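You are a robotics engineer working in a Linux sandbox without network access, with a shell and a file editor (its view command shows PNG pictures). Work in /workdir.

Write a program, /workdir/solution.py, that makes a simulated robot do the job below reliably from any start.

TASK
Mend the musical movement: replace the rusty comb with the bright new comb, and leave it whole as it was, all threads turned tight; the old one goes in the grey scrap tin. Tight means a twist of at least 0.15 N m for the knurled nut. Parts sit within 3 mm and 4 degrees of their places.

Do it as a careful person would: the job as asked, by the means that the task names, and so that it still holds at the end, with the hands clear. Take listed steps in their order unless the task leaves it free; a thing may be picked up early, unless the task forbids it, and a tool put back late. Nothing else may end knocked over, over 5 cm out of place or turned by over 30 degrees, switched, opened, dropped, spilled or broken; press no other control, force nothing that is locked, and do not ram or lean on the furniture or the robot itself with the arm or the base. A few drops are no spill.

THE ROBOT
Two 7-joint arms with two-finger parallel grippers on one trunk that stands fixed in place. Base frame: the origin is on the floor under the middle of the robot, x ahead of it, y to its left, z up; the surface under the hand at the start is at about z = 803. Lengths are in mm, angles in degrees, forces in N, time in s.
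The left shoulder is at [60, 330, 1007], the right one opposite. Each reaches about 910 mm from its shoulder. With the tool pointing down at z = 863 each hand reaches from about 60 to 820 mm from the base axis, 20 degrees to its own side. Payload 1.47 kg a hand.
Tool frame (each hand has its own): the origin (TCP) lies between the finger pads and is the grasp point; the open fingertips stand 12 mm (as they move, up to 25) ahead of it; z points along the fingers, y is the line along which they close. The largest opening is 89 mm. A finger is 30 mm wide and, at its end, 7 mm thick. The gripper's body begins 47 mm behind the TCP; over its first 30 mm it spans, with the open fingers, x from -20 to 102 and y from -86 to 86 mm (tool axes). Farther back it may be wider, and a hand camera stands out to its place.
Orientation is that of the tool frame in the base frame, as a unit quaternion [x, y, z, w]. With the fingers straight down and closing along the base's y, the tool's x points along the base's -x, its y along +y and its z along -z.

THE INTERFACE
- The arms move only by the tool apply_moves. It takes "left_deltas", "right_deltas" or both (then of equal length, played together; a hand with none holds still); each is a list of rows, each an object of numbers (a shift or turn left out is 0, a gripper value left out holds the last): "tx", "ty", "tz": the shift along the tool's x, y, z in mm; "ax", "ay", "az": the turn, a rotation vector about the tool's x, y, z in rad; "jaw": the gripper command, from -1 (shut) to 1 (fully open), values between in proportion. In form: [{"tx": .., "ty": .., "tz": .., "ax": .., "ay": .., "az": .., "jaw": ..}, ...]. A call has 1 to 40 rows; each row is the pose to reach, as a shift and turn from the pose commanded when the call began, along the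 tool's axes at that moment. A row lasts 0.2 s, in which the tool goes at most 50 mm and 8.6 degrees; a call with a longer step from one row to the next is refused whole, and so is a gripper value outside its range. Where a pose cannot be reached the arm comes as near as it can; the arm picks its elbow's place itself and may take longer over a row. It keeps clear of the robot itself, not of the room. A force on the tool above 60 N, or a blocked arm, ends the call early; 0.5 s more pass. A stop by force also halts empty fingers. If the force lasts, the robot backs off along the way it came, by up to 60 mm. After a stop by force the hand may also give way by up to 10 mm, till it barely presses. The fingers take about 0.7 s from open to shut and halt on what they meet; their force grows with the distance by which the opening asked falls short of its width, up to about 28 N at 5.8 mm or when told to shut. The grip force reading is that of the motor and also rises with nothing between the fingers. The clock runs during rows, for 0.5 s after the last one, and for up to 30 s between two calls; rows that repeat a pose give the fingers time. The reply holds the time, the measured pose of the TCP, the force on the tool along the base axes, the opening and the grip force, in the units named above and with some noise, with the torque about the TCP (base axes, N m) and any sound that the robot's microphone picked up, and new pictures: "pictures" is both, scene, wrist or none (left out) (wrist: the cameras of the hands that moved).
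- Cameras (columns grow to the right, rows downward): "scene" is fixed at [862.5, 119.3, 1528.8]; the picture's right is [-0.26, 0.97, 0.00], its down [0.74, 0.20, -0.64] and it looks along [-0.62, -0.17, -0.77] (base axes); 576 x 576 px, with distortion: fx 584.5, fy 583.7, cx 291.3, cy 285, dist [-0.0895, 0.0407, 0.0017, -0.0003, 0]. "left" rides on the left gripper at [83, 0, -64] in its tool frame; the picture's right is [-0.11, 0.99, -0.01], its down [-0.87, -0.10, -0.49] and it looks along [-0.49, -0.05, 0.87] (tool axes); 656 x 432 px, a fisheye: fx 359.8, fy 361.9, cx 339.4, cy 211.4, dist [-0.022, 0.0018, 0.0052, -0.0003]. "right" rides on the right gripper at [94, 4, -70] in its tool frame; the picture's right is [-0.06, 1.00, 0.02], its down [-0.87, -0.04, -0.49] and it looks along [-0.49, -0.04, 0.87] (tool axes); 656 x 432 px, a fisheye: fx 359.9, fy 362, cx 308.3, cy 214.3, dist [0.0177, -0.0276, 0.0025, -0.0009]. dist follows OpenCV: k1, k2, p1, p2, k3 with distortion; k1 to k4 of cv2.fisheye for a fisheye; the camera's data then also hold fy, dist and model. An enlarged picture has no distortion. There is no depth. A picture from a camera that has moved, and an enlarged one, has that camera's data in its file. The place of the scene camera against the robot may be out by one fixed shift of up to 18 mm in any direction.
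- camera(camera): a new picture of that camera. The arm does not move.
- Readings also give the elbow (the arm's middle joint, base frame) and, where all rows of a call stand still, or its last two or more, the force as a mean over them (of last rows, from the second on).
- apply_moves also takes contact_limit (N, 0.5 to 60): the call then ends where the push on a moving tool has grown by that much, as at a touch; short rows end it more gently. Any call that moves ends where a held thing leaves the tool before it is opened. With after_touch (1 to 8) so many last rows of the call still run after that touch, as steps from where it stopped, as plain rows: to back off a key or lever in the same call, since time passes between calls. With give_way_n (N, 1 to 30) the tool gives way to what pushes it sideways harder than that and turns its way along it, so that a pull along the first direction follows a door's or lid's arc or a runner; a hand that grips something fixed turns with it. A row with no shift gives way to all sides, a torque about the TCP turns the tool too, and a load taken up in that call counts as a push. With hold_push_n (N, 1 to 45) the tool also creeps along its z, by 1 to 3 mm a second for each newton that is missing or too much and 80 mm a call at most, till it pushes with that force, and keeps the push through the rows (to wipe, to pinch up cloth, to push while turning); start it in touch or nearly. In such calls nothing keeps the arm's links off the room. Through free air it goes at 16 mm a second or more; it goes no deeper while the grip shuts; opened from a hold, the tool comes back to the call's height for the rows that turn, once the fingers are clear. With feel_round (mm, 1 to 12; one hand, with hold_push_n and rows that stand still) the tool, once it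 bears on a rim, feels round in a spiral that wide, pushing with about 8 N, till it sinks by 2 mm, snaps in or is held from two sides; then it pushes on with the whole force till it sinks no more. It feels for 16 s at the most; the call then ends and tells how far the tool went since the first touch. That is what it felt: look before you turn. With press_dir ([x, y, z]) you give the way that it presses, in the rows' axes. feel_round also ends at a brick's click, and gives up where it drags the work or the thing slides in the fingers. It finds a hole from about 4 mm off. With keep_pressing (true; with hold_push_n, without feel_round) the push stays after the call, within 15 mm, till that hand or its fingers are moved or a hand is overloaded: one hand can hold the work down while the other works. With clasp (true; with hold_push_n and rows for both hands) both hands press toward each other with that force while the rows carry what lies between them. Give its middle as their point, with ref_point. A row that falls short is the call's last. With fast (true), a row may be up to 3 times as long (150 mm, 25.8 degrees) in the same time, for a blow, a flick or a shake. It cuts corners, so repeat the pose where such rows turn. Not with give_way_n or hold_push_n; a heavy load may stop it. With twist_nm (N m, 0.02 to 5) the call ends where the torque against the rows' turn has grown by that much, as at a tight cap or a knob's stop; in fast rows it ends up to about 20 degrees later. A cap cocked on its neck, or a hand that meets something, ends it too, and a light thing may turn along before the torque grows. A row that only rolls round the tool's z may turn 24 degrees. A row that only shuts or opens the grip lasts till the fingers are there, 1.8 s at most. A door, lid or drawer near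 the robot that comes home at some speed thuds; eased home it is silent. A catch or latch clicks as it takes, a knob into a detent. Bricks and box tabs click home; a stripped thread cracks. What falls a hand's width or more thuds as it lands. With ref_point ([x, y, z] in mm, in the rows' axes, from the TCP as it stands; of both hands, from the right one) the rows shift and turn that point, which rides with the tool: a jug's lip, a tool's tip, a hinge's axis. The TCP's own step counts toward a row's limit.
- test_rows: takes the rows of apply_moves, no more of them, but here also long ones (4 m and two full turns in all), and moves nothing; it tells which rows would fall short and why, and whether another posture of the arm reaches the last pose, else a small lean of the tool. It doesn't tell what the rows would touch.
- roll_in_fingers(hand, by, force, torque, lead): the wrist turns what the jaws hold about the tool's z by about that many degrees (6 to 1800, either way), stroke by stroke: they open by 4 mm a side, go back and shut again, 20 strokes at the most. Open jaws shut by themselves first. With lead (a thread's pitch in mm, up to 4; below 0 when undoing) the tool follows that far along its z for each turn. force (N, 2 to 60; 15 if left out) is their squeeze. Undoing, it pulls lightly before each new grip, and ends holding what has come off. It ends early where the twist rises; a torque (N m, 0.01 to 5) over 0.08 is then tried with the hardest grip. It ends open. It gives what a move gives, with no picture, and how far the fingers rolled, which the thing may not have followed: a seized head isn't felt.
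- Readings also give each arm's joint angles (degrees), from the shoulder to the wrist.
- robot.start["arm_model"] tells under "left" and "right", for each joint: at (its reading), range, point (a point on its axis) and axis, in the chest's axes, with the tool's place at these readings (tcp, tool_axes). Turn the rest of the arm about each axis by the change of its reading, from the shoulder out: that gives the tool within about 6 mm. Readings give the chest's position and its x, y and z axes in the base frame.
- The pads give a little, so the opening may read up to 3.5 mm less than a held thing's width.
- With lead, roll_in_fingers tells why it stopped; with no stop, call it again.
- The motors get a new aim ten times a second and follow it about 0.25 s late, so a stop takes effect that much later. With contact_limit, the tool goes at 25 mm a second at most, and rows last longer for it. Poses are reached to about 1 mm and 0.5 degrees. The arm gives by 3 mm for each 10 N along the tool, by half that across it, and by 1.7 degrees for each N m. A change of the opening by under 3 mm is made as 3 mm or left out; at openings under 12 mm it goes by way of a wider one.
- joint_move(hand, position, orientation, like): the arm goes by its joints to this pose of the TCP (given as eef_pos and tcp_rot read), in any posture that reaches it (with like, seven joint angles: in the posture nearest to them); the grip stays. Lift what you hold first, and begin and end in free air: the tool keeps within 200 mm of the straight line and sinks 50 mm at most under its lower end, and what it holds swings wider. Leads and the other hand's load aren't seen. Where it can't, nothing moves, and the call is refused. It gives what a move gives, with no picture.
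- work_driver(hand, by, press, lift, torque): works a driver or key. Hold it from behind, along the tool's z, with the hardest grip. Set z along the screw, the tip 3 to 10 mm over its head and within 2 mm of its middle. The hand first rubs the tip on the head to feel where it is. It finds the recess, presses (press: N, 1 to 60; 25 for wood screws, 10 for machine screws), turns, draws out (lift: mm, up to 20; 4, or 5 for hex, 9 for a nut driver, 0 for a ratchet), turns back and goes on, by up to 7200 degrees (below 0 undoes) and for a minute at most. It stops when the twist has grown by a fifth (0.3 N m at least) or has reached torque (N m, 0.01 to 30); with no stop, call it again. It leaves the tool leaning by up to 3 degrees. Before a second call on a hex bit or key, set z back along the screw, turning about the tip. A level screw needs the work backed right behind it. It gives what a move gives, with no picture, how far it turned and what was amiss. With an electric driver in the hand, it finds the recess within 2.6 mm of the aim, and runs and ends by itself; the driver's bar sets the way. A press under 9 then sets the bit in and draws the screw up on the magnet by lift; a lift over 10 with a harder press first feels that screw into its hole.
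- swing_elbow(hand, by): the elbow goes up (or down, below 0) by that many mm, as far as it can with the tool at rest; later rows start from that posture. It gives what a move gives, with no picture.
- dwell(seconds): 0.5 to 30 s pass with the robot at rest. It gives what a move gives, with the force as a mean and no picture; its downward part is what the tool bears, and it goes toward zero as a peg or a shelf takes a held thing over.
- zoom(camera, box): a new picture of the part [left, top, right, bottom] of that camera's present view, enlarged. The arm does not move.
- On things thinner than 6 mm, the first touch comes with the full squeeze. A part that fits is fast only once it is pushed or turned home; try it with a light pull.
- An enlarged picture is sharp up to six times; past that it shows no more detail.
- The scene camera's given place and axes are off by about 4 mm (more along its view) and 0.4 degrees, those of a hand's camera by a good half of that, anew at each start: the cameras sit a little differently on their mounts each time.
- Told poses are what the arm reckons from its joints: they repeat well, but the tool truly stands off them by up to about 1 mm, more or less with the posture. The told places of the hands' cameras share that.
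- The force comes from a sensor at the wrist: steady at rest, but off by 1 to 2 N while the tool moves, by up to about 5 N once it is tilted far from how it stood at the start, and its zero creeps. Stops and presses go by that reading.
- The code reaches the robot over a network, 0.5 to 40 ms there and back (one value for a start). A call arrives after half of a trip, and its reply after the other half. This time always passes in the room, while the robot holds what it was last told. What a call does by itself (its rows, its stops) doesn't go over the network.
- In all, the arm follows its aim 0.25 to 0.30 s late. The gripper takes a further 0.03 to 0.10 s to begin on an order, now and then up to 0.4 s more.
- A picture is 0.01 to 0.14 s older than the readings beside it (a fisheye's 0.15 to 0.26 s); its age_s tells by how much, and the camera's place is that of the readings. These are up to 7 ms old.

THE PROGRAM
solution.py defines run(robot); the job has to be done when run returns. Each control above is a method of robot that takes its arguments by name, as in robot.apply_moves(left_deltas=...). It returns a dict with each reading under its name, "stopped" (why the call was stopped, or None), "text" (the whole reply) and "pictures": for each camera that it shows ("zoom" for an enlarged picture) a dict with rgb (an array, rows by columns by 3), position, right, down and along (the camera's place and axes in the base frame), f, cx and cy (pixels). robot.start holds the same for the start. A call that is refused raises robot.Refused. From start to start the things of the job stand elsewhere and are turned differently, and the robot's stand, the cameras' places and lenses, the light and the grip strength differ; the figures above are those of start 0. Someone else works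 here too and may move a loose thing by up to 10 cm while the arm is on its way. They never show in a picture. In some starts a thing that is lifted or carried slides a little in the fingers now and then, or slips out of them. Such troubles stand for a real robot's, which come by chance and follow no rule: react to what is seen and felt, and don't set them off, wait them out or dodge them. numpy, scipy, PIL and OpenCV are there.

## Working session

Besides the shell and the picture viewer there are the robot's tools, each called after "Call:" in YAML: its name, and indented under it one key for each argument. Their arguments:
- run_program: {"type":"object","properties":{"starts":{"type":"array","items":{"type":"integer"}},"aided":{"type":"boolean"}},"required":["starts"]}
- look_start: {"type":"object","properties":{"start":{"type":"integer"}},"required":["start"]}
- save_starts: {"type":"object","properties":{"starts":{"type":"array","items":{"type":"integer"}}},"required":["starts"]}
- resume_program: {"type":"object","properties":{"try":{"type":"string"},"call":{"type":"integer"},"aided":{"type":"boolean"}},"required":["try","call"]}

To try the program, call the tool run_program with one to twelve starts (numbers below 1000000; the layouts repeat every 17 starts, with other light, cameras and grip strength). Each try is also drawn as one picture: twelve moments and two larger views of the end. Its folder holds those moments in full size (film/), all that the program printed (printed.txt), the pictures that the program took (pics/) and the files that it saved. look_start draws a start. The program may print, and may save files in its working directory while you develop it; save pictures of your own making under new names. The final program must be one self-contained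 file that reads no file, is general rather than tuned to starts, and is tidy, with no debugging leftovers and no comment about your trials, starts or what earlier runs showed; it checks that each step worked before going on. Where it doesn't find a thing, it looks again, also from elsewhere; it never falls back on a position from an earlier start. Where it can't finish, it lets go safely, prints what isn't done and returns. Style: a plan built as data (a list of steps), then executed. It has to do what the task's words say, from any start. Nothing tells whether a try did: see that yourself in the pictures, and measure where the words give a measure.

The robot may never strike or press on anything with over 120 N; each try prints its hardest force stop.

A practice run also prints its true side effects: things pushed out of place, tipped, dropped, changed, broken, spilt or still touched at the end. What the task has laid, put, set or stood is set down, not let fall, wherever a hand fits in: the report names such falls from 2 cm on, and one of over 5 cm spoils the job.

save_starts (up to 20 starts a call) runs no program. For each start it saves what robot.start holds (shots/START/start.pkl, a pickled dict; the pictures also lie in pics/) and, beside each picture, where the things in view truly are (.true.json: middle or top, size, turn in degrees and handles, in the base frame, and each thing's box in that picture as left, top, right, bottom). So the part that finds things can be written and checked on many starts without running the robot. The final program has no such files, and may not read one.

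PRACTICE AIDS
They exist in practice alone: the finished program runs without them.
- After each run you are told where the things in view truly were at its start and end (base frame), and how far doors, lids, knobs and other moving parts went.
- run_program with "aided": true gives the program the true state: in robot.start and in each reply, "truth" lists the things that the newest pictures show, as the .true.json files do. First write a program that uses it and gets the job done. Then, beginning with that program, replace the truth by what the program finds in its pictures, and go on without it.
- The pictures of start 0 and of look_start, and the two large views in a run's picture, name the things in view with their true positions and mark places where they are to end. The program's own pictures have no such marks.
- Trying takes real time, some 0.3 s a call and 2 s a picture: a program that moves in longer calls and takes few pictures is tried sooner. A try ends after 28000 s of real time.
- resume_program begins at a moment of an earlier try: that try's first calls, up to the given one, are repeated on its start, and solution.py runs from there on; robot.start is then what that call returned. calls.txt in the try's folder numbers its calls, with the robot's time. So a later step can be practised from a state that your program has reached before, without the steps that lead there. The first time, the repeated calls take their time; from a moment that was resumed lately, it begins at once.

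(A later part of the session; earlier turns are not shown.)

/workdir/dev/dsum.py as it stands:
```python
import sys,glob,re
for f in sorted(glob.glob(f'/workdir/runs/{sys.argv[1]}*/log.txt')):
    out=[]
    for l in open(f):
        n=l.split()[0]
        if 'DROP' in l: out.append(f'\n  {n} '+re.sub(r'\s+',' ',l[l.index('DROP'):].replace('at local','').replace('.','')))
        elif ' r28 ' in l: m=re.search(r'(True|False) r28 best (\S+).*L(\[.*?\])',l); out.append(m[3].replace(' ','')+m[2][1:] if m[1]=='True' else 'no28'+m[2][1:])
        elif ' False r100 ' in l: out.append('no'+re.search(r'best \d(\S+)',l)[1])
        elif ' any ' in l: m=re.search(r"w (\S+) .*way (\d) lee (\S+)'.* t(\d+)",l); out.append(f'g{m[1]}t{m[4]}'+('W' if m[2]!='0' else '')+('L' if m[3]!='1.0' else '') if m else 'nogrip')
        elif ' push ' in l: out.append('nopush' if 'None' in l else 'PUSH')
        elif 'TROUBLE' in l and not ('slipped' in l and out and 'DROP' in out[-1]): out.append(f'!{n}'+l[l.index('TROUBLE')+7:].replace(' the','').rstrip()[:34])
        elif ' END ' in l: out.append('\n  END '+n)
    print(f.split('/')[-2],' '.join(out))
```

Call:
run_program:
  starts: [206,208,210,212,214,216]
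  aided: true

```text
start 206: the program ran to its end; ended at 645 s after 279 calls; force stops 0; side effects: none; picture: runs/040_start206/film.png
truly, at the start (base frame, mm): bright new comb middle [497.0, 59.0, 811.0], turned -177.0 degrees; brass clamp bar middle [539.0, -29.0, 859.0], turned -179.0 degrees; clear dust cover middle [539.0, -52.0, 867.0], turned -179.0 degrees; knurled nut middle [564.0, -28.0, 871.0], turned -59.0 degrees; knurled nut middle [513.0, -29.0, 869.0], turned -179.0 degrees; rusty comb middle [539.0, -38.0, 849.0], turned -179.0 degrees; scrap tin top [345.0, -70.0, 810.0], turned -172.0 degrees; lighter trigger middle [384.0, -237.0, 836.0], slid to -0.0 (shut 0.0, open 3.0); grey scrap tin middle [345.0, -70.0, 816.0], turned -172.0 degrees; long gas lighter middle [352.0, -237.0, 818.0], turned -180.0 degrees; musical movement middle [539.0, -52.0, 839.0], turned -179.0 degrees; plant jug middle [603.0, -230.0, 866.0], turned -77.0 degrees; candle snuffer middle [403.0, -325.0, 825.0], turned -173.0 degrees; pillar candle middle [522.0, -407.0, 855.0], turned 180.0 degrees; music box crank middle [615.0, -291.0, 830.0], turned to -0.0 degrees (shut 0.0, open 360.0)
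truly, at the end (base frame, mm): bright new comb middle [497.0, 59.0, 811.0], turned -177.0 degrees; brass clamp bar middle [661.0, 37.0, 810.0], turned -178.0 degrees; clear dust cover middle [739.0, -96.0, 846.0], turned -178.0 degrees; knurled nut middle [565.0, 48.0, 812.0], turned 155.0 degrees; knurled nut middle [390.0, 30.0, 812.0], turned -166.0 degrees; rusty comb middle [540.0, -52.0, 847.0], turned -178.0 degrees; scrap tin top [345.0, -70.0, 810.0], turned -172.0 degrees; grey scrap tin middle [345.0, -70.0, 816.0], turned -172.0 degrees; lighter trigger middle [384.0, -237.0, 836.0], slid to -0.0 (shut 0.0, open 3.0); long gas lighter middle [352.0, -237.0, 818.0], turned -180.0 degrees; musical movement middle [539.0, -52.0, 839.0], turned -178.0 degrees; candle snuffer middle [403.0, -325.0, 825.0], turned -173.0 degrees; plant jug middle [603.0, -230.0, 866.0], turned -77.0 degrees; music box crank middle [615.0, -291.0, 830.0], turned to -0.0 degrees (shut 0.0, open 360.0); pillar candle middle [522.0, -407.0, 855.0], turned 180.0 degrees; pillar candle middle [334.0, -512.0, 842.0], turned -119.0 degrees
truly, parts that move: lighter trigger slides from 0 (shut) to 3 (open) mm: -0 at the start, -0 to -0 on the way, -0 at the end; music box crank turns from 0 (shut) to 360 (open) degrees: -0 at the start, -0 to -0 on the way, -0 at the end; music box lid turns from 0 (shut) to 100 (open) degrees: -0 at the start, -0 to -0 on the way, -0 at the end; typewriter stop key slides from 0 (shut) to 11 (open) mm: -0 at the start, -0 to -0 on the way, -0 at the end; typewriter P key slides from 0 (shut) to 11 (open) mm: -0 at the start, -0 to -0 on the way, -0 at the end; typewriter L key slides from 0 (shut) to 11 (open) mm: -0 at the start, -0 to -0 on the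 way, -0 at the end; typewriter 0 key slides from 0 (shut) to 11 (open) mm: -0 at the start, -0 to -0 on the way, -0 at the end; typewriter comma key slides from 0 (shut) to 11 (open) mm: -0 at the start, -0 to -0 on the way, -0 at the end
put the rusty comb in the tin: the rusty comb slipped out of the fingers
put the rusty comb in the tin: the rusty comb lies where the fingers cannot take it
STOPPED put the rusty comb in the tin ['the rusty comb lies where the fingers cannot take it']

start 208: the program ran to its end; ended at 1275 s after 642 calls; force stops 0; side effects: none; picture: runs/040_start208/film.png
truly, at the start (base frame, mm): bright new comb middle [636.0, -98.0, 801.0], turned 4.0 degrees; brass clamp bar middle [597.0, -190.0, 851.0], turned 152.0 degrees; clear dust cover middle [586.0, -211.0, 860.0], turned 152.0 degrees; knurled nut middle [622.0, -202.0, 863.0], turned 38.0 degrees; knurled nut middle [573.0, -177.0, 861.0], turned 152.0 degrees; rusty comb middle [592.0, -199.0, 841.0], turned 152.0 degrees; scrap tin top [374.0, -134.0, 798.0], turned 169.0 degrees; lighter trigger middle [383.0, -301.0, 825.0], slid to -0.0 (shut 0.0, open 3.0); long gas lighter middle [352.0, -295.0, 807.0], turned 168.0 degrees; candle snuffer middle [381.0, -403.0, 812.0], turned 141.0 degrees; plant jug middle [540.0, -418.0, 855.0], turned -115.0 degrees; pillar candle middle [361.0, -545.0, 845.0], turned 143.0 degrees; grey scrap tin middle [374.0, -134.0, 805.0], turned 169.0 degrees; pillar candle middle [250.0, -592.0, 828.0], turned 141.0 degrees; music box crank middle [580.0, -478.0, 818.0], turned to -0.0 degrees (shut 0.0, open 360.0); musical movement middle [586.0, -211.0, 830.0], turned 152.0 degrees
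truly, at the end (base frame, mm): bright new comb middle [592.0, -198.0, 841.0], turned 152.0 degrees; brass clamp bar middle [597.0, -189.0, 851.0], turned 152.0 degrees; clear dust cover middle [584.0, -212.0, 860.0], turned 153.0 degrees; knurled nut middle [621.0, -202.0, 861.0], turned -101.0 degrees; knurled nut middle [572.0, -177.0, 861.0], turned -156.0 degrees; rusty comb middle [373.0, -138.0, 804.0], turned 169.0 degrees; scrap tin top [374.0, -134.0, 798.0], turned 169.0 degrees; pillar candle middle [361.0, -545.0, 845.0], turned 143.0 degrees; lighter trigger middle [383.0, -301.0, 825.0], slid to -0.0 (shut 0.0, open 3.0); candle snuffer middle [381.0, -403.0, 812.0], turned 141.0 degrees; pillar candle middle [250.0, -592.0, 828.0], turned 141.0 degrees; long gas lighter middle [352.0, -295.0, 807.0], turned 168.0 degrees; plant jug middle [540.0, -418.0, 855.0], turned -115.0 degrees; music box crank middle [580.0, -478.0, 818.0], turned to -0.0 degrees (shut 0.0, open 360.0)
truly, parts that move: lighter trigger slides from 0 (shut) to 3 (open) mm: -0 at the start, -0 to -0 on the way, -0 at the end; music box crank turns from 0 (shut) to 360 (open) degrees: -0 at the start, -0 to -0 on the way, -0 at the end; music box lid turns from 0 (shut) to 100 (open) degrees: -0 at the start, -0 to -0 on the way, -0 at the end; typewriter carriage slides from 0 (shut) to 137 (open) mm: 0 at the start, 0 to 0 on the way, 0 at the end; typewriter 0 key slides from 0 (shut) to 12 (open) mm: -0 at the start, -0 to -0 on the way, -0 at the end; typewriter P key slides from 0 (shut) to 12 (open) mm: -0 at the start, -0 to -0 on the way, -0 at the end; typewriter O key slides from 0 (shut) to 12 (open) mm: -0 at the start, -0 to -0 on the way, -0 at the end; typewriter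 9 key slides from 0 (shut) to 12 (open) mm: -0 at the start, -0 to -0 on the way, -0 at the end
take off the clamp bar: the clamp bar slipped out of the fingers
put the clamp bar back: the clamp bar slipped out of the fingers
put the second nut on its stud: the second nut slipped out of the fingers
The movement is mended.

start 210: the program ran to its end; ended at 2273 s after 957 calls; force stops 0; side effects: none; picture: runs/040_start210/film.png
truly, at the start (base frame, mm): bright new comb middle [373.0, 141.0, 803.0], turned -92.0 degrees; brass clamp bar middle [571.0, 115.0, 853.0], turned -158.0 degrees; clear dust cover middle [580.0, 92.0, 861.0], turned -158.0 degrees; knurled nut middle [596.0, 125.0, 865.0], turned -167.0 degrees; knurled nut middle [545.0, 105.0, 864.0], turned 68.0 degrees; rusty comb middle [574.0, 105.0, 843.0], turned -158.0 degrees; scrap tin top [385.0, 13.0, 801.0], turned 175.0 degrees; lighter trigger middle [437.0, -72.0, 827.0], slid to -0.0 (shut 0.0, open 3.0); long gas lighter middle [406.0, -79.0, 809.0], turned -168.0 degrees; candle snuffer middle [475.0, -221.0, 816.0], turned -158.0 degrees; plant jug middle [605.0, -67.0, 857.0], turned -99.0 degrees; pillar candle middle [530.0, -296.0, 851.0], turned -155.0 degrees; grey scrap tin middle [385.0, 13.0, 808.0], turned 175.0 degrees; music box crank middle [679.0, -208.0, 821.0], turned to -0.0 degrees (shut 0.0, open 360.0); musical movement middle [580.0, 92.0, 832.0], turned -158.0 degrees; music box lid middle [756.0, -120.0, 874.0], turned to -0.0 degrees (shut 0.0, open 100.0)
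truly, at the end (base frame, mm): bright new comb middle [572.0, 107.0, 843.0], turned -156.0 degrees; brass clamp bar middle [567.0, 116.0, 853.0], turned -157.0 degrees; clear dust cover middle [577.0, 93.0, 861.0], turned -157.0 degrees; knurled nut middle [592.0, 127.0, 863.0], turned 113.0 degrees; knurled nut middle [542.0, 105.0, 863.0], turned 152.0 degrees; rusty comb middle [385.0, 16.0, 807.0], turned -5.0 degrees; scrap tin top [385.0, 13.0, 801.0], turned 175.0 degrees; pillar candle middle [442.0, -428.0, 832.0], turned -133.0 degrees; pillar candle middle [530.0, -296.0, 851.0], turned -155.0 degrees; candle snuffer middle [475.0, -221.0, 816.0], turned -158.0 degrees
truly, parts that move: lighter trigger slides from 0 (shut) to 3 (open) mm: -0 at the start, -0 to -0 on the way, -0 at the end; music box crank turns from 0 (shut) to 360 (open) degrees: -0 at the start, -0 to -0 on the way, -0 at the end; music box lid turns from 0 (shut) to 100 (open) degrees: -0 at the start, -0 to -0 on the way, -0 at the end; typewriter space bar slides from 0 (shut) to 10 (open) mm: -0 at the start, -0 to -0 on the way, -0 at the end; typewriter V key slides from 0 (shut) to 12 (open) mm: -0 at the start, -0 to -0 on the way, -0 at the end; typewriter C key slides from 0 (shut) to 12 (open) mm: -0 at the start, -0 to -0 on the way, -0 at the end; typewriter X key slides from 0 (shut) to 12 (open) mm: -0 at the start, -0 to -0 on the way, -0 at the end
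take off the clamp bar: the clamp bar slipped out of the fingers
put the rusty comb in the tin: the rusty comb slipped out of the fingers
put the rusty comb in the tin: the fingers met something on their way to the rusty comb
put the rusty comb in the tin: the fingers met something on their way to the rusty comb
put the rusty comb in the tin: the fingers met something on their way to the rusty comb
put the rusty comb in the tin: the fingers met something on their way to the rusty comb
put the rusty comb in the tin: the fingers met something on their way to the rusty comb
fit the new comb: the new comb slipped out of the fingers
put the first nut on its stud: the first nut slipped out of the fingers
The movement is mended.

start 212: the program ran to its end; ended at 1237 s after 531 calls; force stops 0; side effects: movement clamp on the floor; picture: runs/040_start212/film.png
truly, at the start (base frame, mm): bright new comb middle [448.0, 48.0, 813.0], turned 7.0 degrees; brass clamp bar middle [675.0, 58.0, 862.0], turned -156.0 degrees; clear dust cover middle [685.0, 36.0, 871.0], turned -156.0 degrees; knurled nut middle [700.0, 69.0, 873.0], turned -156.0 degrees; knurled nut middle [651.0, 47.0, 873.0], turned 174.0 degrees; rusty comb middle [679.0, 49.0, 853.0], turned -156.0 degrees; scrap tin top [506.0, -73.0, 811.0], turned -171.0 degrees; lighter trigger middle [521.0, -193.0, 837.0], slid to -0.0 (shut 0.0, open 3.0); grey scrap tin middle [506.0, -73.0, 818.0], turned -171.0 degrees; long gas lighter middle [489.0, -198.0, 819.0], turned -170.0 degrees; musical movement middle [685.0, 36.0, 842.0], turned -156.0 degrees
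truly, at the end (base frame, mm): bright new comb middle [667.0, 54.0, 853.0], turned -157.0 degrees; brass clamp bar middle [525.0, 132.0, 11.0], turned -99.0 degrees; clear dust cover middle [870.0, 42.0, 849.0], turned -72.0 degrees; knurled nut middle [529.0, 19.0, 814.0], turned 11.0 degrees; knurled nut middle [524.0, 78.0, 814.0], turned 29.0 degrees; rusty comb middle [504.0, -76.0, 817.0], turned -171.0 degrees; scrap tin top [507.0, -73.0, 811.0], turned -171.0 degrees; musical movement middle [672.0, 41.0, 842.0], turned -157.0 degrees; grey scrap tin middle [507.0, -73.0, 818.0], turned -171.0 degrees; lighter trigger middle [521.0, -193.0, 837.0], slid to -0.0 (shut 0.0, open 3.0); music box crank middle [834.0, -145.0, 832.0], turned to -0.0 degrees (shut 0.0, open 360.0)
truly, parts that move: lighter trigger slides from 0 (shut) to 3 (open) mm: -0 at the start, -0 to -0 on the way, -0 at the end; music box crank turns from 0 (shut) to 360 (open) degrees: -0 at the start, -0 to -0 on the way, -0 at the end; music box lid turns from 0 (shut) to 100 (open) degrees: -0 at the start, -0 to -0 on the way, -0 at the end
fit the new comb: the new comb slipped out of the fingers
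put the clamp bar back: the clamp bar slipped out of the fingers
put the clamp bar back: the clamp bar is not to be seen
STOPPED put the clamp bar back ['the clamp bar is not to be seen']

start 214: the program ran to its end; ended at 396 s after 178 calls; force stops 13, the hardest at 82 N; side effects: movement nut1 on the floor; movement base was pushed out of place; picture: runs/040_start214/film.png
truly, at the start (base frame, mm): bright new comb middle [413.0, -7.0, 805.0], turned 157.0 degrees; brass clamp bar middle [563.0, -53.0, 853.0], turned 165.0 degrees; clear dust cover middle [557.0, -76.0, 861.0], turned 165.0 degrees; knurled nut middle [588.0, -60.0, 864.0], turned -91.0 degrees; knurled nut middle [537.0, -47.0, 864.0], turned -33.0 degrees; rusty comb middle [560.0, -63.0, 843.0], turned 165.0 degrees; scrap tin top [362.0, -106.0, 803.0], turned 169.0 degrees; plant jug middle [546.0, -282.0, 860.0], turned -108.0 degrees; lighter trigger middle [381.0, -238.0, 830.0], slid to -0.0 (shut 0.0, open 3.0); pillar candle middle [407.0, -431.0, 850.0], turned 144.0 degrees; candle snuffer middle [358.0, -334.0, 819.0], turned 162.0 degrees; long gas lighter middle [351.0, -228.0, 812.0], turned 162.0 degrees; music box crank middle [589.0, -438.0, 824.0], turned to -0.0 degrees (shut 0.0, open 360.0); pillar candle middle [284.0, -477.0, 834.0], turned 132.0 degrees; music box lid middle [695.0, -381.0, 879.0], turned to -0.0 degrees (shut 0.0, open 100.0); grey scrap tin middle [362.0, -106.0, 810.0], turned 169.0 degrees
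truly, at the end (base frame, mm): bright new comb middle [263.0, 13.0, 805.0], turned -167.0 degrees; brass clamp bar middle [334.0, -4.0, 853.0], turned -102.0 degrees; clear dust cover middle [745.0, -145.0, 840.0], turned 165.0 degrees; knurled nut middle [339.0, 23.0, 864.0], turned -34.0 degrees; knurled nut middle [619.0, 93.0, 11.0], turned -132.0 degrees; rusty comb middle [343.0, -6.0, 844.0], turned -102.0 degrees; scrap tin top [301.0, -149.0, 803.0], turned 162.0 degrees; pillar candle middle [407.0, -431.0, 850.0], turned 144.0 degrees; pillar candle middle [284.0, -477.0, 834.0], turned 132.0 degrees; candle snuffer middle [358.0, -334.0, 819.0], turned 162.0 degrees; lighter trigger middle [381.0, -238.0, 830.0], slid to -0.0 (shut 0.0, open 3.0); long gas lighter middle [351.0, -228.0, 812.0], turned 162.0 degrees; plant jug middle [546.0, -282.0, 860.0], turned -108.0 degrees; music box crank middle [589.0, -438.0, 824.0], turned to -0.0 degrees (shut 0.0, open 360.0); grey scrap tin middle [301.0, -149.0, 810.0], turned 162.0 degrees
truly, parts that move: lighter trigger slides from 0 (shut) to 3 (open) mm: -0 at the start, -0 to -0 on the way, -0 at the end; music box crank turns from 0 (shut) to 360 (open) degrees: -0 at the start, -0 to -0 on the way, -0 at the end; music box lid turns from 0 (shut) to 100 (open) degrees: -0 at the start, -0 to -0 on the way, -0 at the end; typewriter stop key slides from 0 (shut) to 11 (open) mm: -0 at the start, -0 to -0 on the way, -0 at the end; typewriter comma key slides from 0 (shut) to 11 (open) mm: -0 at the start, -0 to -0 on the way, -0 at the end; typewriter L key slides from 0 (shut) to 11 (open) mm: -0 at the start, -0 to -0 on the way, -0 at the end; typewriter M key slides from 0 (shut) to 11 (open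) mm: -0 at the start, -0 to -0 on the way, -0 at the end; typewriter space bar slides from 0 (shut) to 9 (open) mm: -0 at the start, -0 to -0 on the way, -0 at the end
 the stop); the commanded pose is now the measured one
set the first nut aside: the right arm was stopped: stopped in row 6 (right hand): the force on the tool passed its limit at 82 N (the readings are from after the stop); the commanded pose is now the measured one
set the first nut aside: the right arm was stopped: stopped in row 6 (right hand): the force on the tool passed its limit at 75 N (the readings are from after the stop); the commanded pose is now the measured one
set the first nut aside: the right arm was stopped: stopped in row 6 (right hand): the force on the tool passed its limit at 82 N (the readings are from after the stop); the commanded pose is now the measured one
set down what is held: the right arm was stopped: stopped in row 6 (right hand): the force on the tool passed its limit at 71 N (the readings are from after the stop); the commanded pose is now the measured one
set down what is held: the right arm was stopped: stopped in row 6 (right hand): the force on the tool passed its limit at 73 N (the readings are from after the stop); the commanded pose is now the measured one
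set down what is held: the right arm was stopped: stopped in row 7 (right hand): the force on the tool passed its limit at 82 N (the readings are from after the stop); the commanded pose is now the measured one
set down what is held: the right arm was stopped: stopped in row 6 (right hand): the force on the tool passed its limit at 73 N (the readings are from after the stop); the commanded pose is now the measured one
set down what is held: the right arm was stopped: stopped in row 6 (right hand): the force on the tool passed its limit at 73 N (the readings are from after the stop); the commanded pose is now the measured one
set down what is held: the right arm was stopped: stopped in row 6 (right hand): the force on the tool passed its limit at 82 N (the readings are from after the stop); the commanded pose is now the measured one
set down what is held: the right arm was stopped: stopped in row 7 (right hand): the force on the tool passed its limit at 69 N (the readings are from after the stop); the commanded pose is now the measured one
Not done: set the first nut aside; undo the second nut; set the second nut aside; take off the clamp bar; put the rusty comb in the tin; fit the new comb; put the clamp bar back; put the second nut on its stud; tighten the second nut; put the first nut on its stud; tighten the first nut; put the cover back; take the hands away

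start 216: the program ran to its end; ended at 1650 s after 720 calls; force stops 0; side effects: movement base was pushed out of place; picture: runs/040_start216/film.png
truly, at the start (base frame, mm): bright new comb middle [492.0, -64.0, 797.0], turned -96.0 degrees; brass clamp bar middle [662.0, 114.0, 845.0], turned -116.0 degrees; clear dust cover middle [683.0, 104.0, 854.0], turned -116.0 degrees; knurled nut middle [674.0, 138.0, 857.0], turned -100.0 degrees; knurled nut middle [650.0, 90.0, 856.0], turned 100.0 degrees; rusty comb middle [671.0, 110.0, 836.0], turned -116.0 degrees; scrap tin top [597.0, -114.0, 795.0], turned -131.0 degrees; grey scrap tin middle [597.0, -114.0, 801.0], turned -131.0 degrees; musical movement middle [683.0, 104.0, 825.0], turned -116.0 degrees
truly, at the end (base frame, mm): bright new comb middle [628.0, 48.0, 836.0], turned -99.0 degrees; brass clamp bar middle [618.0, 49.0, 845.0], turned -99.0 degrees; clear dust cover middle [833.0, 258.0, 832.0], turned -128.0 degrees; knurled nut middle [744.0, 287.0, 798.0], turned -16.0 degrees; knurled nut middle [621.0, 76.0, 856.0], turned 143.0 degrees; rusty comb middle [600.0, -120.0, 800.0], turned -110.0 degrees; scrap tin top [595.0, -127.0, 795.0], turned -131.0 degrees; musical movement middle [641.0, 45.0, 825.0], turned -99.0 degrees; plant jug middle [850.0, -16.0, 851.0], turned -33.0 degrees; grey scrap tin middle [595.0, -127.0, 801.0], turned -131.0 degrees; long gas lighter middle [682.0, -163.0, 803.0], turned -127.0 degrees; lighter trigger middle [701.0, -137.0, 821.0], slid to -0.0 (shut 0.0, open 3.0); music box lid middle [1008.0, 66.0, 870.0], turned to -0.0 degrees (shut 0.0, open 100.0); walnut music box middle [1011.0, 64.0, 827.0], turned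 -114.0 degrees
truly, parts that move: lighter trigger slides from 0 (shut) to 3 (open) mm: -0 at the start, -0 to -0 on the way, -0 at the end; music box lid turns from 0 (shut) to 100 (open) degrees: -0 at the start, -0 to -0 on the way, -0 at the end; music box crank turns from 0 (shut) to 360 (open) degrees: -0 at the start, -0 to -0 on the way, -0 at the end; typewriter stop key slides from 0 (shut) to 12 (open) mm: -0 at the start, -0 to -0 on the way, -0 at the end; typewriter P key slides from 0 (shut) to 12 (open) mm: -0 at the start, -0 to -0 on the way, -0 at the end; typewriter L key slides from 0 (shut) to 12 (open) mm: -0 at the start, -0 to -0 on the way, -0 at the end; typewriter comma key slides from 0 (shut) to 12 (open) mm: -0 at the start, -0 to -0 on the way, -0 at the end
fit the new comb: the new comb slipped out of the fingers
put the clamp bar back: the clamp bar slipped out of the fingers
put the second nut on its stud: the second nut slipped out of the fingers
put the second nut on its stud: the fingers did not close on the second nut
put the first nut on its stud: the fingers met something on their way to the first nut
put the first nut on its stud: the first nut slipped out of the fingers
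put the first nut on its stud: the first nut is not to be seen
STOPPED put the first nut on its stud ['the first nut is not to be seen']
```

```bash
cd /workdir/dev; cp final_031.py ../solution.py; python3 dsum.py 040 | cut -c1-900; grep -E "^ *(1[2-7][0-9]) " ../runs/040_start214/log.txt | cut -c1-190 | head -20; grep -E "^ *(1[3-6][0-9])" ../runs/040_start214/moves.txt | cut -c1-200 | head -42
```

```text
040_start206 
  221 DROP rusty comb [ 2 -23 79]  [39,-125,0,1,0,0].84 nogrip nopush nogrip !252 rusty comb lies where fingers can [40,-126,0,1,0,0].85 nogrip nopush nogrip !279 rusty comb lies where fingers can
040_start208 
  205 DROP clamp bar [ -2 -26 83]  [34,-73,0,6,0,0].84 g78.9t10 [184,-69,0,13,0,0].81 
  316 DROP clamp bar [ 11 -27 83]  [-2,-119,0,-2,0,0].85 
  372 DROP second nut [-25 -27 83]  [-18,-102,0,106,0,0].81 
  END 642
040_start210 !179 clamp bar slipped out of fingers [45,-83,0,-15,0,0].88 g15.6t0 [60,-110,0,168,0,0].85 
  244 DROP rusty comb [ 20 -23 83]  [33,0,54,0,0,-121].80 g21.2t59 !277 fingers met something onir way to [32,0,54,0,0,-121].80 g21.2t59 !308 fingers met something onir way to [31,0,54,0,0,-121].80 g21.2t61 !339 fingers met something onir way to [31,0,54,0,0,-121].81 g21.2t61 !370 fingers met something onir way to [31,0,54,0,0,-121].81 g21.2t59 !402 fingers met something onir way to [30,0,54,0,0,-121].81 g85.3t50 [200,-11,16,153,0,-180].79 
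  473 DROP new comb [ 16 -33 81]  no.47 no.46 no.43 [6,-164,13,-12,0,179].85 g41.9t60 [215,154,43,67,-90,-131].72 g41.9t0 [193,-134,0,0,0,0].86 
  754 DROP first nut [ 46 -32 81]  [65,-31,39,-165,0,-180].72 g23.0t60 [131,-88,12,67,0,-89].68 g23.0t0 [125,-86,0,155,0,0].83 
  END 957
040_start212 
  248 DROP new comb [ 4 -25 81]  [-5,-1,54,0,0,-121].80 g84.7t20 [238,-76,11,73,0,179].85 g41.6t30 [224,-97,42,-113,89,178].75 g41.6t60 [195,-65,0,-108,0,0].86 
  423 DROP clamp bar [ 13 -39 80]  no.44 no.47 no28.35 no.44 !479 clamp bar is not to be seen no.49 no.45 no28.39 no.42 !531 clamp bar is not to be seen
040_start214 
  113 DROP first nut [ 18 -33 79]  [-27,-24,59,-46,0,0].82 g22.1t0W !148 right arm was stopped: stopped in !150 right arm was stopped: stopped in !152 right arm was stopped: stopped in !154 right arm was stopped: stopped in !156 right arm was stopped: stopped in !158 right arm was stopped: stopped in !159 right arm was stopped: stopped in !161 right arm was stopped: stopped in !163 right arm was stopped: stopped in !165 right arm was stopped: stopped in !167 right arm was stopped: stopped in !169 right arm was stopped: stopped in !171 right arm was stopped: stopped in 
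  END 178
040_start216 
  234 DROP new comb [ 29 -34 80]  [23,-104,14,-17,-2,179].79 g41.1t60 [198,-132,0,-74,0,0].82 
  327 DROP clamp bar [ 10 -29 81]  [-22,-134,0,-98,0,0].85 
  378 DROP second nut [-30 -25 80]  [6,-7,58,0,-1,-86].63 g22.6t10 !410 fingers did not close on second n [127,-6,0,-99,0,0].83 g22.6t0 [163,-70,0,-5,0,0].79 nogrip nopush g22.6t30L !571 fingers met something onir way to no.56 no.39 no.52 [-26,-24,60,49,0,0].84 g22.6t0W !633 first nut slipped out of fingers no.48 no.00 no.53 no.52 !677 first nut is not to be seen no.50 no.00 no.55 no.50 !720 first nut is not to be seen
127   see movement closer 0.73 (554.9 -75.7 799.5 y165.9 t0.0) hue -1.01  ERR 0.8 0.8 -0.5 y-0 T0
127   see first nut True r100 best 0.80 up 1.00  L[-27, -24, 58, 127, -1, 0] (586.3 -59.4 856.8 y-66.7 t0.7) hue -1.26  ERR 0.9 0.4 -0.2 y23 T0
136   see movement closer 0.66 (555.2 -75.7 799.5 y165.8 t0.0) hue -1.05  ERR 0.6 0.6 -0.5 y-0 T0
136   see first nut True r28 best 0.82 up 1.00  L[-27, -24, 59, -46, 0, 0] (586.2 -59.2 856.9 y119.7 t0.2) hue -1.28  ERR 1.1 0.3 -0.1 y-150 T0
136   any ('right', 'w 22.1 cost 0 block 65 way 4 lee 1.0', '(586.2 -59.2 884.6 y74.7 t0.1)', [0]) cpu 83
139   see first nut closer 0.87 (586.4 -59.1 857.3 y119.7 t0.2) hue -0.93  ERR 0.7 0.8 0.3 y-150 T0
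142   grip first nut right 21.4 w 22.1 roll 47 tilt 0 stretch 530 dz -0.2
148 TROUBLE the right arm was stopped: stopped in row 14 (right hand): the force on the tool passed its limit at 67 N (the readings are from after the stop); the commanded pose is now the me
150 TROUBLE the right arm was stopped: stopped in row 8 (right hand): the force on the tool passed its limit at 73 N (the readings are from after the stop); the commanded pose is now the mea
152 TROUBLE the right arm was stopped: stopped in row 8 (right hand): the force on the tool passed its limit at 64 N (the readings are from after the stop); the commanded pose is now the mea
154 TROUBLE the right arm was stopped: stopped in row 6 (right hand): the force on the tool passed its limit at 82 N (the readings are from after the stop); the commanded pose is now the mea
156 TROUBLE the right arm was stopped: stopped in row 6 (right hand): the force on the tool passed its limit at 75 N (the readings are from after the stop); the commanded pose is now the mea
158 TROUBLE the right arm was stopped: stopped in row 6 (right hand): the force on the tool passed its limit at 82 N (the readings are from after the stop); the commanded pose is now the mea
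158 STEP set down what is held t 356.2 real 543 cpu 85
159 TROUBLE the right arm was stopped: stopped in row 6 (right hand): the force on the tool passed its limit at 71 N (the readings are from after the stop); the commanded pose is now the mea
161 TROUBLE the right arm was stopped: stopped in row 6 (right hand): the force on the tool passed its limit at 73 N (the readings are from after the stop); the commanded pose is now the mea
163 TROUBLE the right arm was stopped: stopped in row 7 (right hand): the force on the tool passed its limit at 82 N (the readings are from after the stop); the commanded pose is now the mea
165 TROUBLE the right arm was stopped: stopped in row 6 (right hand): the force on the tool passed its limit at 73 N (the readings are from after the stop); the commanded pose is now the mea
167 TROUBLE the right arm was stopped: stopped in row 6 (right hand): the force on the tool passed its limit at 73 N (the readings are from after the stop); the commanded pose is now the mea
169 TROUBLE the right arm was stopped: stopped in row 6 (right hand): the force on the tool passed its limit at 82 N (the readings are from after the stop); the commanded pose is now the mea
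131 right t 295.4 real 430 rows 19 {} p [593.0, -82.1, 948.7] F [-0.1, -0.3, -0.2] M [0.05, 0.0, 0.0] open 88.9 J [4.0, 25.7, 26.3, 88.6, -12.0, 68.4, 95.2]  
132 right t 296.2 real 430 rows 1 {} p [593.0, -82.1, 948.7] F [0.2, -0.2, 0.0] M [0.04, 0.04, 0.0] open 88.9 J [4.0, 25.7, 26.3, 88.6, -12.0, 68.4, 95.2]  
134 right t 303.1 real 435 rows 31 {} p [578.4, -37.1, 948.5] F [-0.1, 0.0, -0.1] M [0.01, -0.03, 0.0] open 88.9 J [-11.2, 37.1, 56.2, 85.2, -31.3, 74.2, -68.9]  
135 right t 303.8 real 435 rows 1 {} p [578.4, -37.1, 948.5] F [-0.1, 0.0, 0.1] M [0.01, -0.02, 0.0] open 88.9 J [-11.2, 37.1, 56.2, 85.2, -31.3, 74.2, -68.9]  
137 right t 317.0 real 455 rows 1 {} p [578.4, -37.1, 948.5] F [-0.3, 0.0, 0.1] M [0.01, -0.06, 0.01] open 27.7 J [-11.2, 37.1, 56.2, 85.2, -31.3, 74.2, -68.9]  
138 right t 320.0 real 457 rows 12 {} p [586.2, -59.4, 907.3] F [-0.1, -0.4, 0.3] M [0.07, -0.01, 0.01] open 27.7 J [-9.7, 35.4, 48.1, 90.4, -27.9, 66.9, -30.5]  
140 right t 321.2 real 459 rows 3 {} p [586.2, -59.4, 907.3] F [-0.1, -0.2, 0.2] M [0.04, -0.01, 0.01] open 27.7 J [-9.7, 35.4, 48.1, 90.4, -27.9, 66.9, -30.5]  
141 right t 324.2 real 461 rows 12 {'contact_limit': 4} p [586.2, -58.9, 884.6] F [-0.2, -0.4, -0.2] M [0.06, -0.03, 0.01] open 27.7 J [-9.2, 36.7, 46.9, 92.1, -29.0, 64.1, -29.8]  
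142 right t 325.2 real 462 rows 1 {} p [586.3, -58.9, 884.7] F [0.2, -0.4, 0.4] M [0.08, -0.01, 0.0] open 21.4 J [-9.2, 36.7, 46.9, 92.1, -29.0, 64.1, -29.8]  
143 right t 326.8 real 465 rows 1 {'contact_limit': 8} p [586.3, -58.9, 884.7] F [0.8, 0.6, -2.8] M [0.06, -0.07, 0.0] open 21.4 J [-9.2, 36.7, 46.9, 92.1, -29.0, 64.1, -29.8]  
144 right t 327.5 real 466 rows 1 {'contact_limit': 8} p [586.3, -59.0, 884.7] F [0.6, 0.6, -5.8] M [0.11, -0.09, -0.01] open 21.4 J [-9.3, 36.7, 46.9, 92.1, -29.0, 64.1, -29.8]  
145 right t 328.3 real 468 rows 1 {'contact_limit': 8} p [586.3, -59.6, 885.0] F [0.1, -0.4, -8.0] M [0.16, -0.17, 0.02] open 21.4 J [-9.4, 36.5, 47.0, 92.3, -28.9, 63.9, -29.8]  
146 right t 329.1 real 470 rows 1 {'contact_limit': 8} p [586.2, -59.6, 885.4] F [-0.7, -0.5, -8.7] M [0.14, -0.21, 0.0] open 21.4 J [-9.5, 36.4, 47.0, 92.5, -28.9, 63.7, -29.8]  
147 right t 331.6 real 476 rows 6 {'contact_limit': 7} p [586.8, -59.1, 905.5] F [0.3, 0.0, -9.0] M [0.06, -0.01, -0.01] open 21.4 J [-9.2, 35.4, 47.5, 90.3, -27.8, 66.9, -30.6]  
148 right t 335.1 real 486 rows 19 {} p [409.7, 1.8, 888.8] F [0.2, -2.7, -7.1] M [-0.04, 0.04, 0.04] open 21.8 J [-22.7, 17.9, 69.8, 122.3, -22.0, 51.8, -47.8] stopped in row 14 (right hand): the for
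149 right t 337.0 real 490 rows 7 {} p [409.2, 4.0, 888.9] F [0.0, 1.0, -7.0] M [0.03, 0.05, 0.0] open 21.8 J [-22.4, 17.9, 69.7, 122.3, -22.2, 51.5, -47.5]  
150 right t 339.2 real 496 rows 11 {} p [363.2, 21.7, 887.4] F [1.3, -1.2, -8.3] M [-0.06, -0.01, 0.02] open 21.8 J [-24.7, 14.8, 76.6, 126.3, -19.4, 50.2, -53.5] stopped in row 8 (right hand): the fo
151 right t 341.2 real 501 rows 7 {} p [362.1, 22.8, 887.6] F [0.0, -0.7, -8.9] M [0.05, 0.04, -0.02] open 21.8 J [-24.8, 14.7, 76.8, 126.5, -19.4, 49.9, -53.4]  
152 right t 343.5 real 506 rows 10 {} p [348.8, 22.2, 882.4] F [0.8, -0.1, -6.2] M [-0.1, 0.13, 0.05] open 21.4 J [-25.9, 12.8, 78.8, 128.6, -18.3, 48.8, -54.8] stopped in row 8 (right hand): the forc
153 right t 345.5 real 510 rows 7 {} p [348.7, 22.2, 882.4] F [0.3, 0.4, -5.8] M [-0.04, 0.16, 0.01] open 21.4 J [-26.0, 12.8, 78.9, 128.6, -18.3, 48.8, -54.8]  
154 right t 347.5 real 515 rows 9 {} p [342.4, 21.0, 882.0] F [-0.9, 0.5, -5.7] M [-0.13, 0.19, -0.07] open 21.4 J [-26.6, 11.4, 79.9, 129.2, -16.5, 49.1, -56.0] stopped in row 6 (right hand): the for
155 right t 350.3 real 524 rows 7 {} p [343.3, 21.1, 881.7] F [-1.7, -0.4, -5.4] M [-0.23, 0.19, -0.13] open 21.4 J [-25.7, 12.0, 79.0, 128.9, -17.1, 49.3, -55.7]  
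156 right t 352.2 real 531 rows 9 {} p [341.7, 21.1, 881.7] F [-0.5, 0.3, -6.1] M [-0.07, 0.2, -0.06] open 21.4 J [-26.9, 11.1, 80.0, 129.4, -15.9, 48.8, -57.2] stopped in row 6 (right hand): the forc
157 right t 354.2 real 537 rows 7 {} p [341.9, 21.0, 881.9] F [-1.1, -0.5, -6.3] M [-0.11, 0.17, -0.06] open 21.4 J [-27.1, 11.1, 80.1, 129.4, -15.8, 48.7, -57.3]  
158 right t 356.2 real 543 rows 9 {} p [340.5, 20.1, 881.8] F [-1.3, 0.4, -4.2] M [-0.31, 0.3, -0.08] open 21.4 J [-26.3, 10.6, 79.5, 129.3, -15.0, 49.2, -57.8] stopped in row 6 (right hand): the forc
159 right t 358.2 real 550 rows 9 {} p [337.8, 20.0, 882.0] F [-1.1, 0.9, -6.3] M [-0.05, 0.1, -0.01] open 21.4 J [-28.2, 11.9, 81.6, 129.4, -15.9, 49.6, -66.1] stopped in row 6 (right hand): the forc
160 right t 360.2 real 555 rows 7 {} p [338.2, 20.3, 881.9] F [-1.6, 0.2, -5.0] M [0.02, -0.01, -0.04] open 21.4 J [-27.5, 12.2, 80.9, 129.1, -16.2, 49.8, -65.8]  
161 right t 362.2 real 561 rows 9 {} p [336.5, 19.2, 881.8] F [-1.7, 0.3, -5.2] M [-0.15, 0.08, -0.05] open 21.4 J [-28.1, 11.9, 81.6, 129.4, -15.9, 50.0, -67.9] stopped in row 6 (right hand): the for
162 right t 364.2 real 567 rows 7 {} p [336.7, 19.2, 882.0] F [-1.2, -0.6, -6.6] M [-0.05, 0.07, -0.07] open 21.4 J [-28.2, 12.0, 81.7, 129.4, -15.9, 49.9, -67.9]  
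163 right t 366.3 real 573 rows 9 {} p [337.6, 23.1, 881.8] F [-0.9, -0.7, -5.4] M [-0.11, 0.13, -0.11] open 21.4 J [-25.0, 12.5, 78.9, 128.5, -16.6, 50.3, -67.4] stopped in row 7 (right hand): the fo
164 right t 368.3 real 579 rows 7 {} p [337.8, 23.1, 882.1] F [-1.4, -1.1, -5.9] M [-0.11, 0.16, -0.14] open 21.4 J [-25.0, 12.6, 78.9, 128.4, -16.5, 50.4, -67.5]  
165 right t 370.3 real 586 rows 9 {} p [336.6, 22.3, 881.9] F [-1.0, 0.8, -6.2] M [-0.05, 0.03, -0.03] open 21.4 J [-26.2, 11.8, 79.9, 129.0, -15.6, 49.8, -68.7] stopped in row 6 (right hand): the for
166 right t 372.3 real 592 rows 7 {} p [336.5, 22.3, 881.9] F [-0.8, -0.1, -6.3] M [0.0, 0.03, -0.05] open 21.4 J [-26.2, 11.7, 79.9, 129.0, -15.6, 49.8, -68.7]  
167 right t 374.2 real 598 rows 9 {} p [335.5, 22.2, 881.9] F [-1.7, 0.8, -6.3] M [-0.09, 0.06, -0.13] open 21.4 J [-26.3, 11.3, 80.1, 129.2, -15.2, 49.7, -69.2] stopped in row 6 (right hand): the for
168 right t 376.2 real 604 rows 7 {} p [335.3, 22.1, 881.9] F [-0.9, 0.5, -4.2] M [-0.09, 0.08, -0.04] open 21.4 J [-26.9, 10.9, 80.6, 129.5, -14.9, 49.4, -69.4]  
169 right t 378.2 real 610 rows 9 {} p [335.8, 20.5, 882.0] F [-0.8, 0.3, -6.6] M [-0.05, 0.13, -0.02] open 21.4 J [-27.0, 10.0, 80.5, 129.6, -13.9, 49.2, -70.3] stopped in row 6 (right hand): the for
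```

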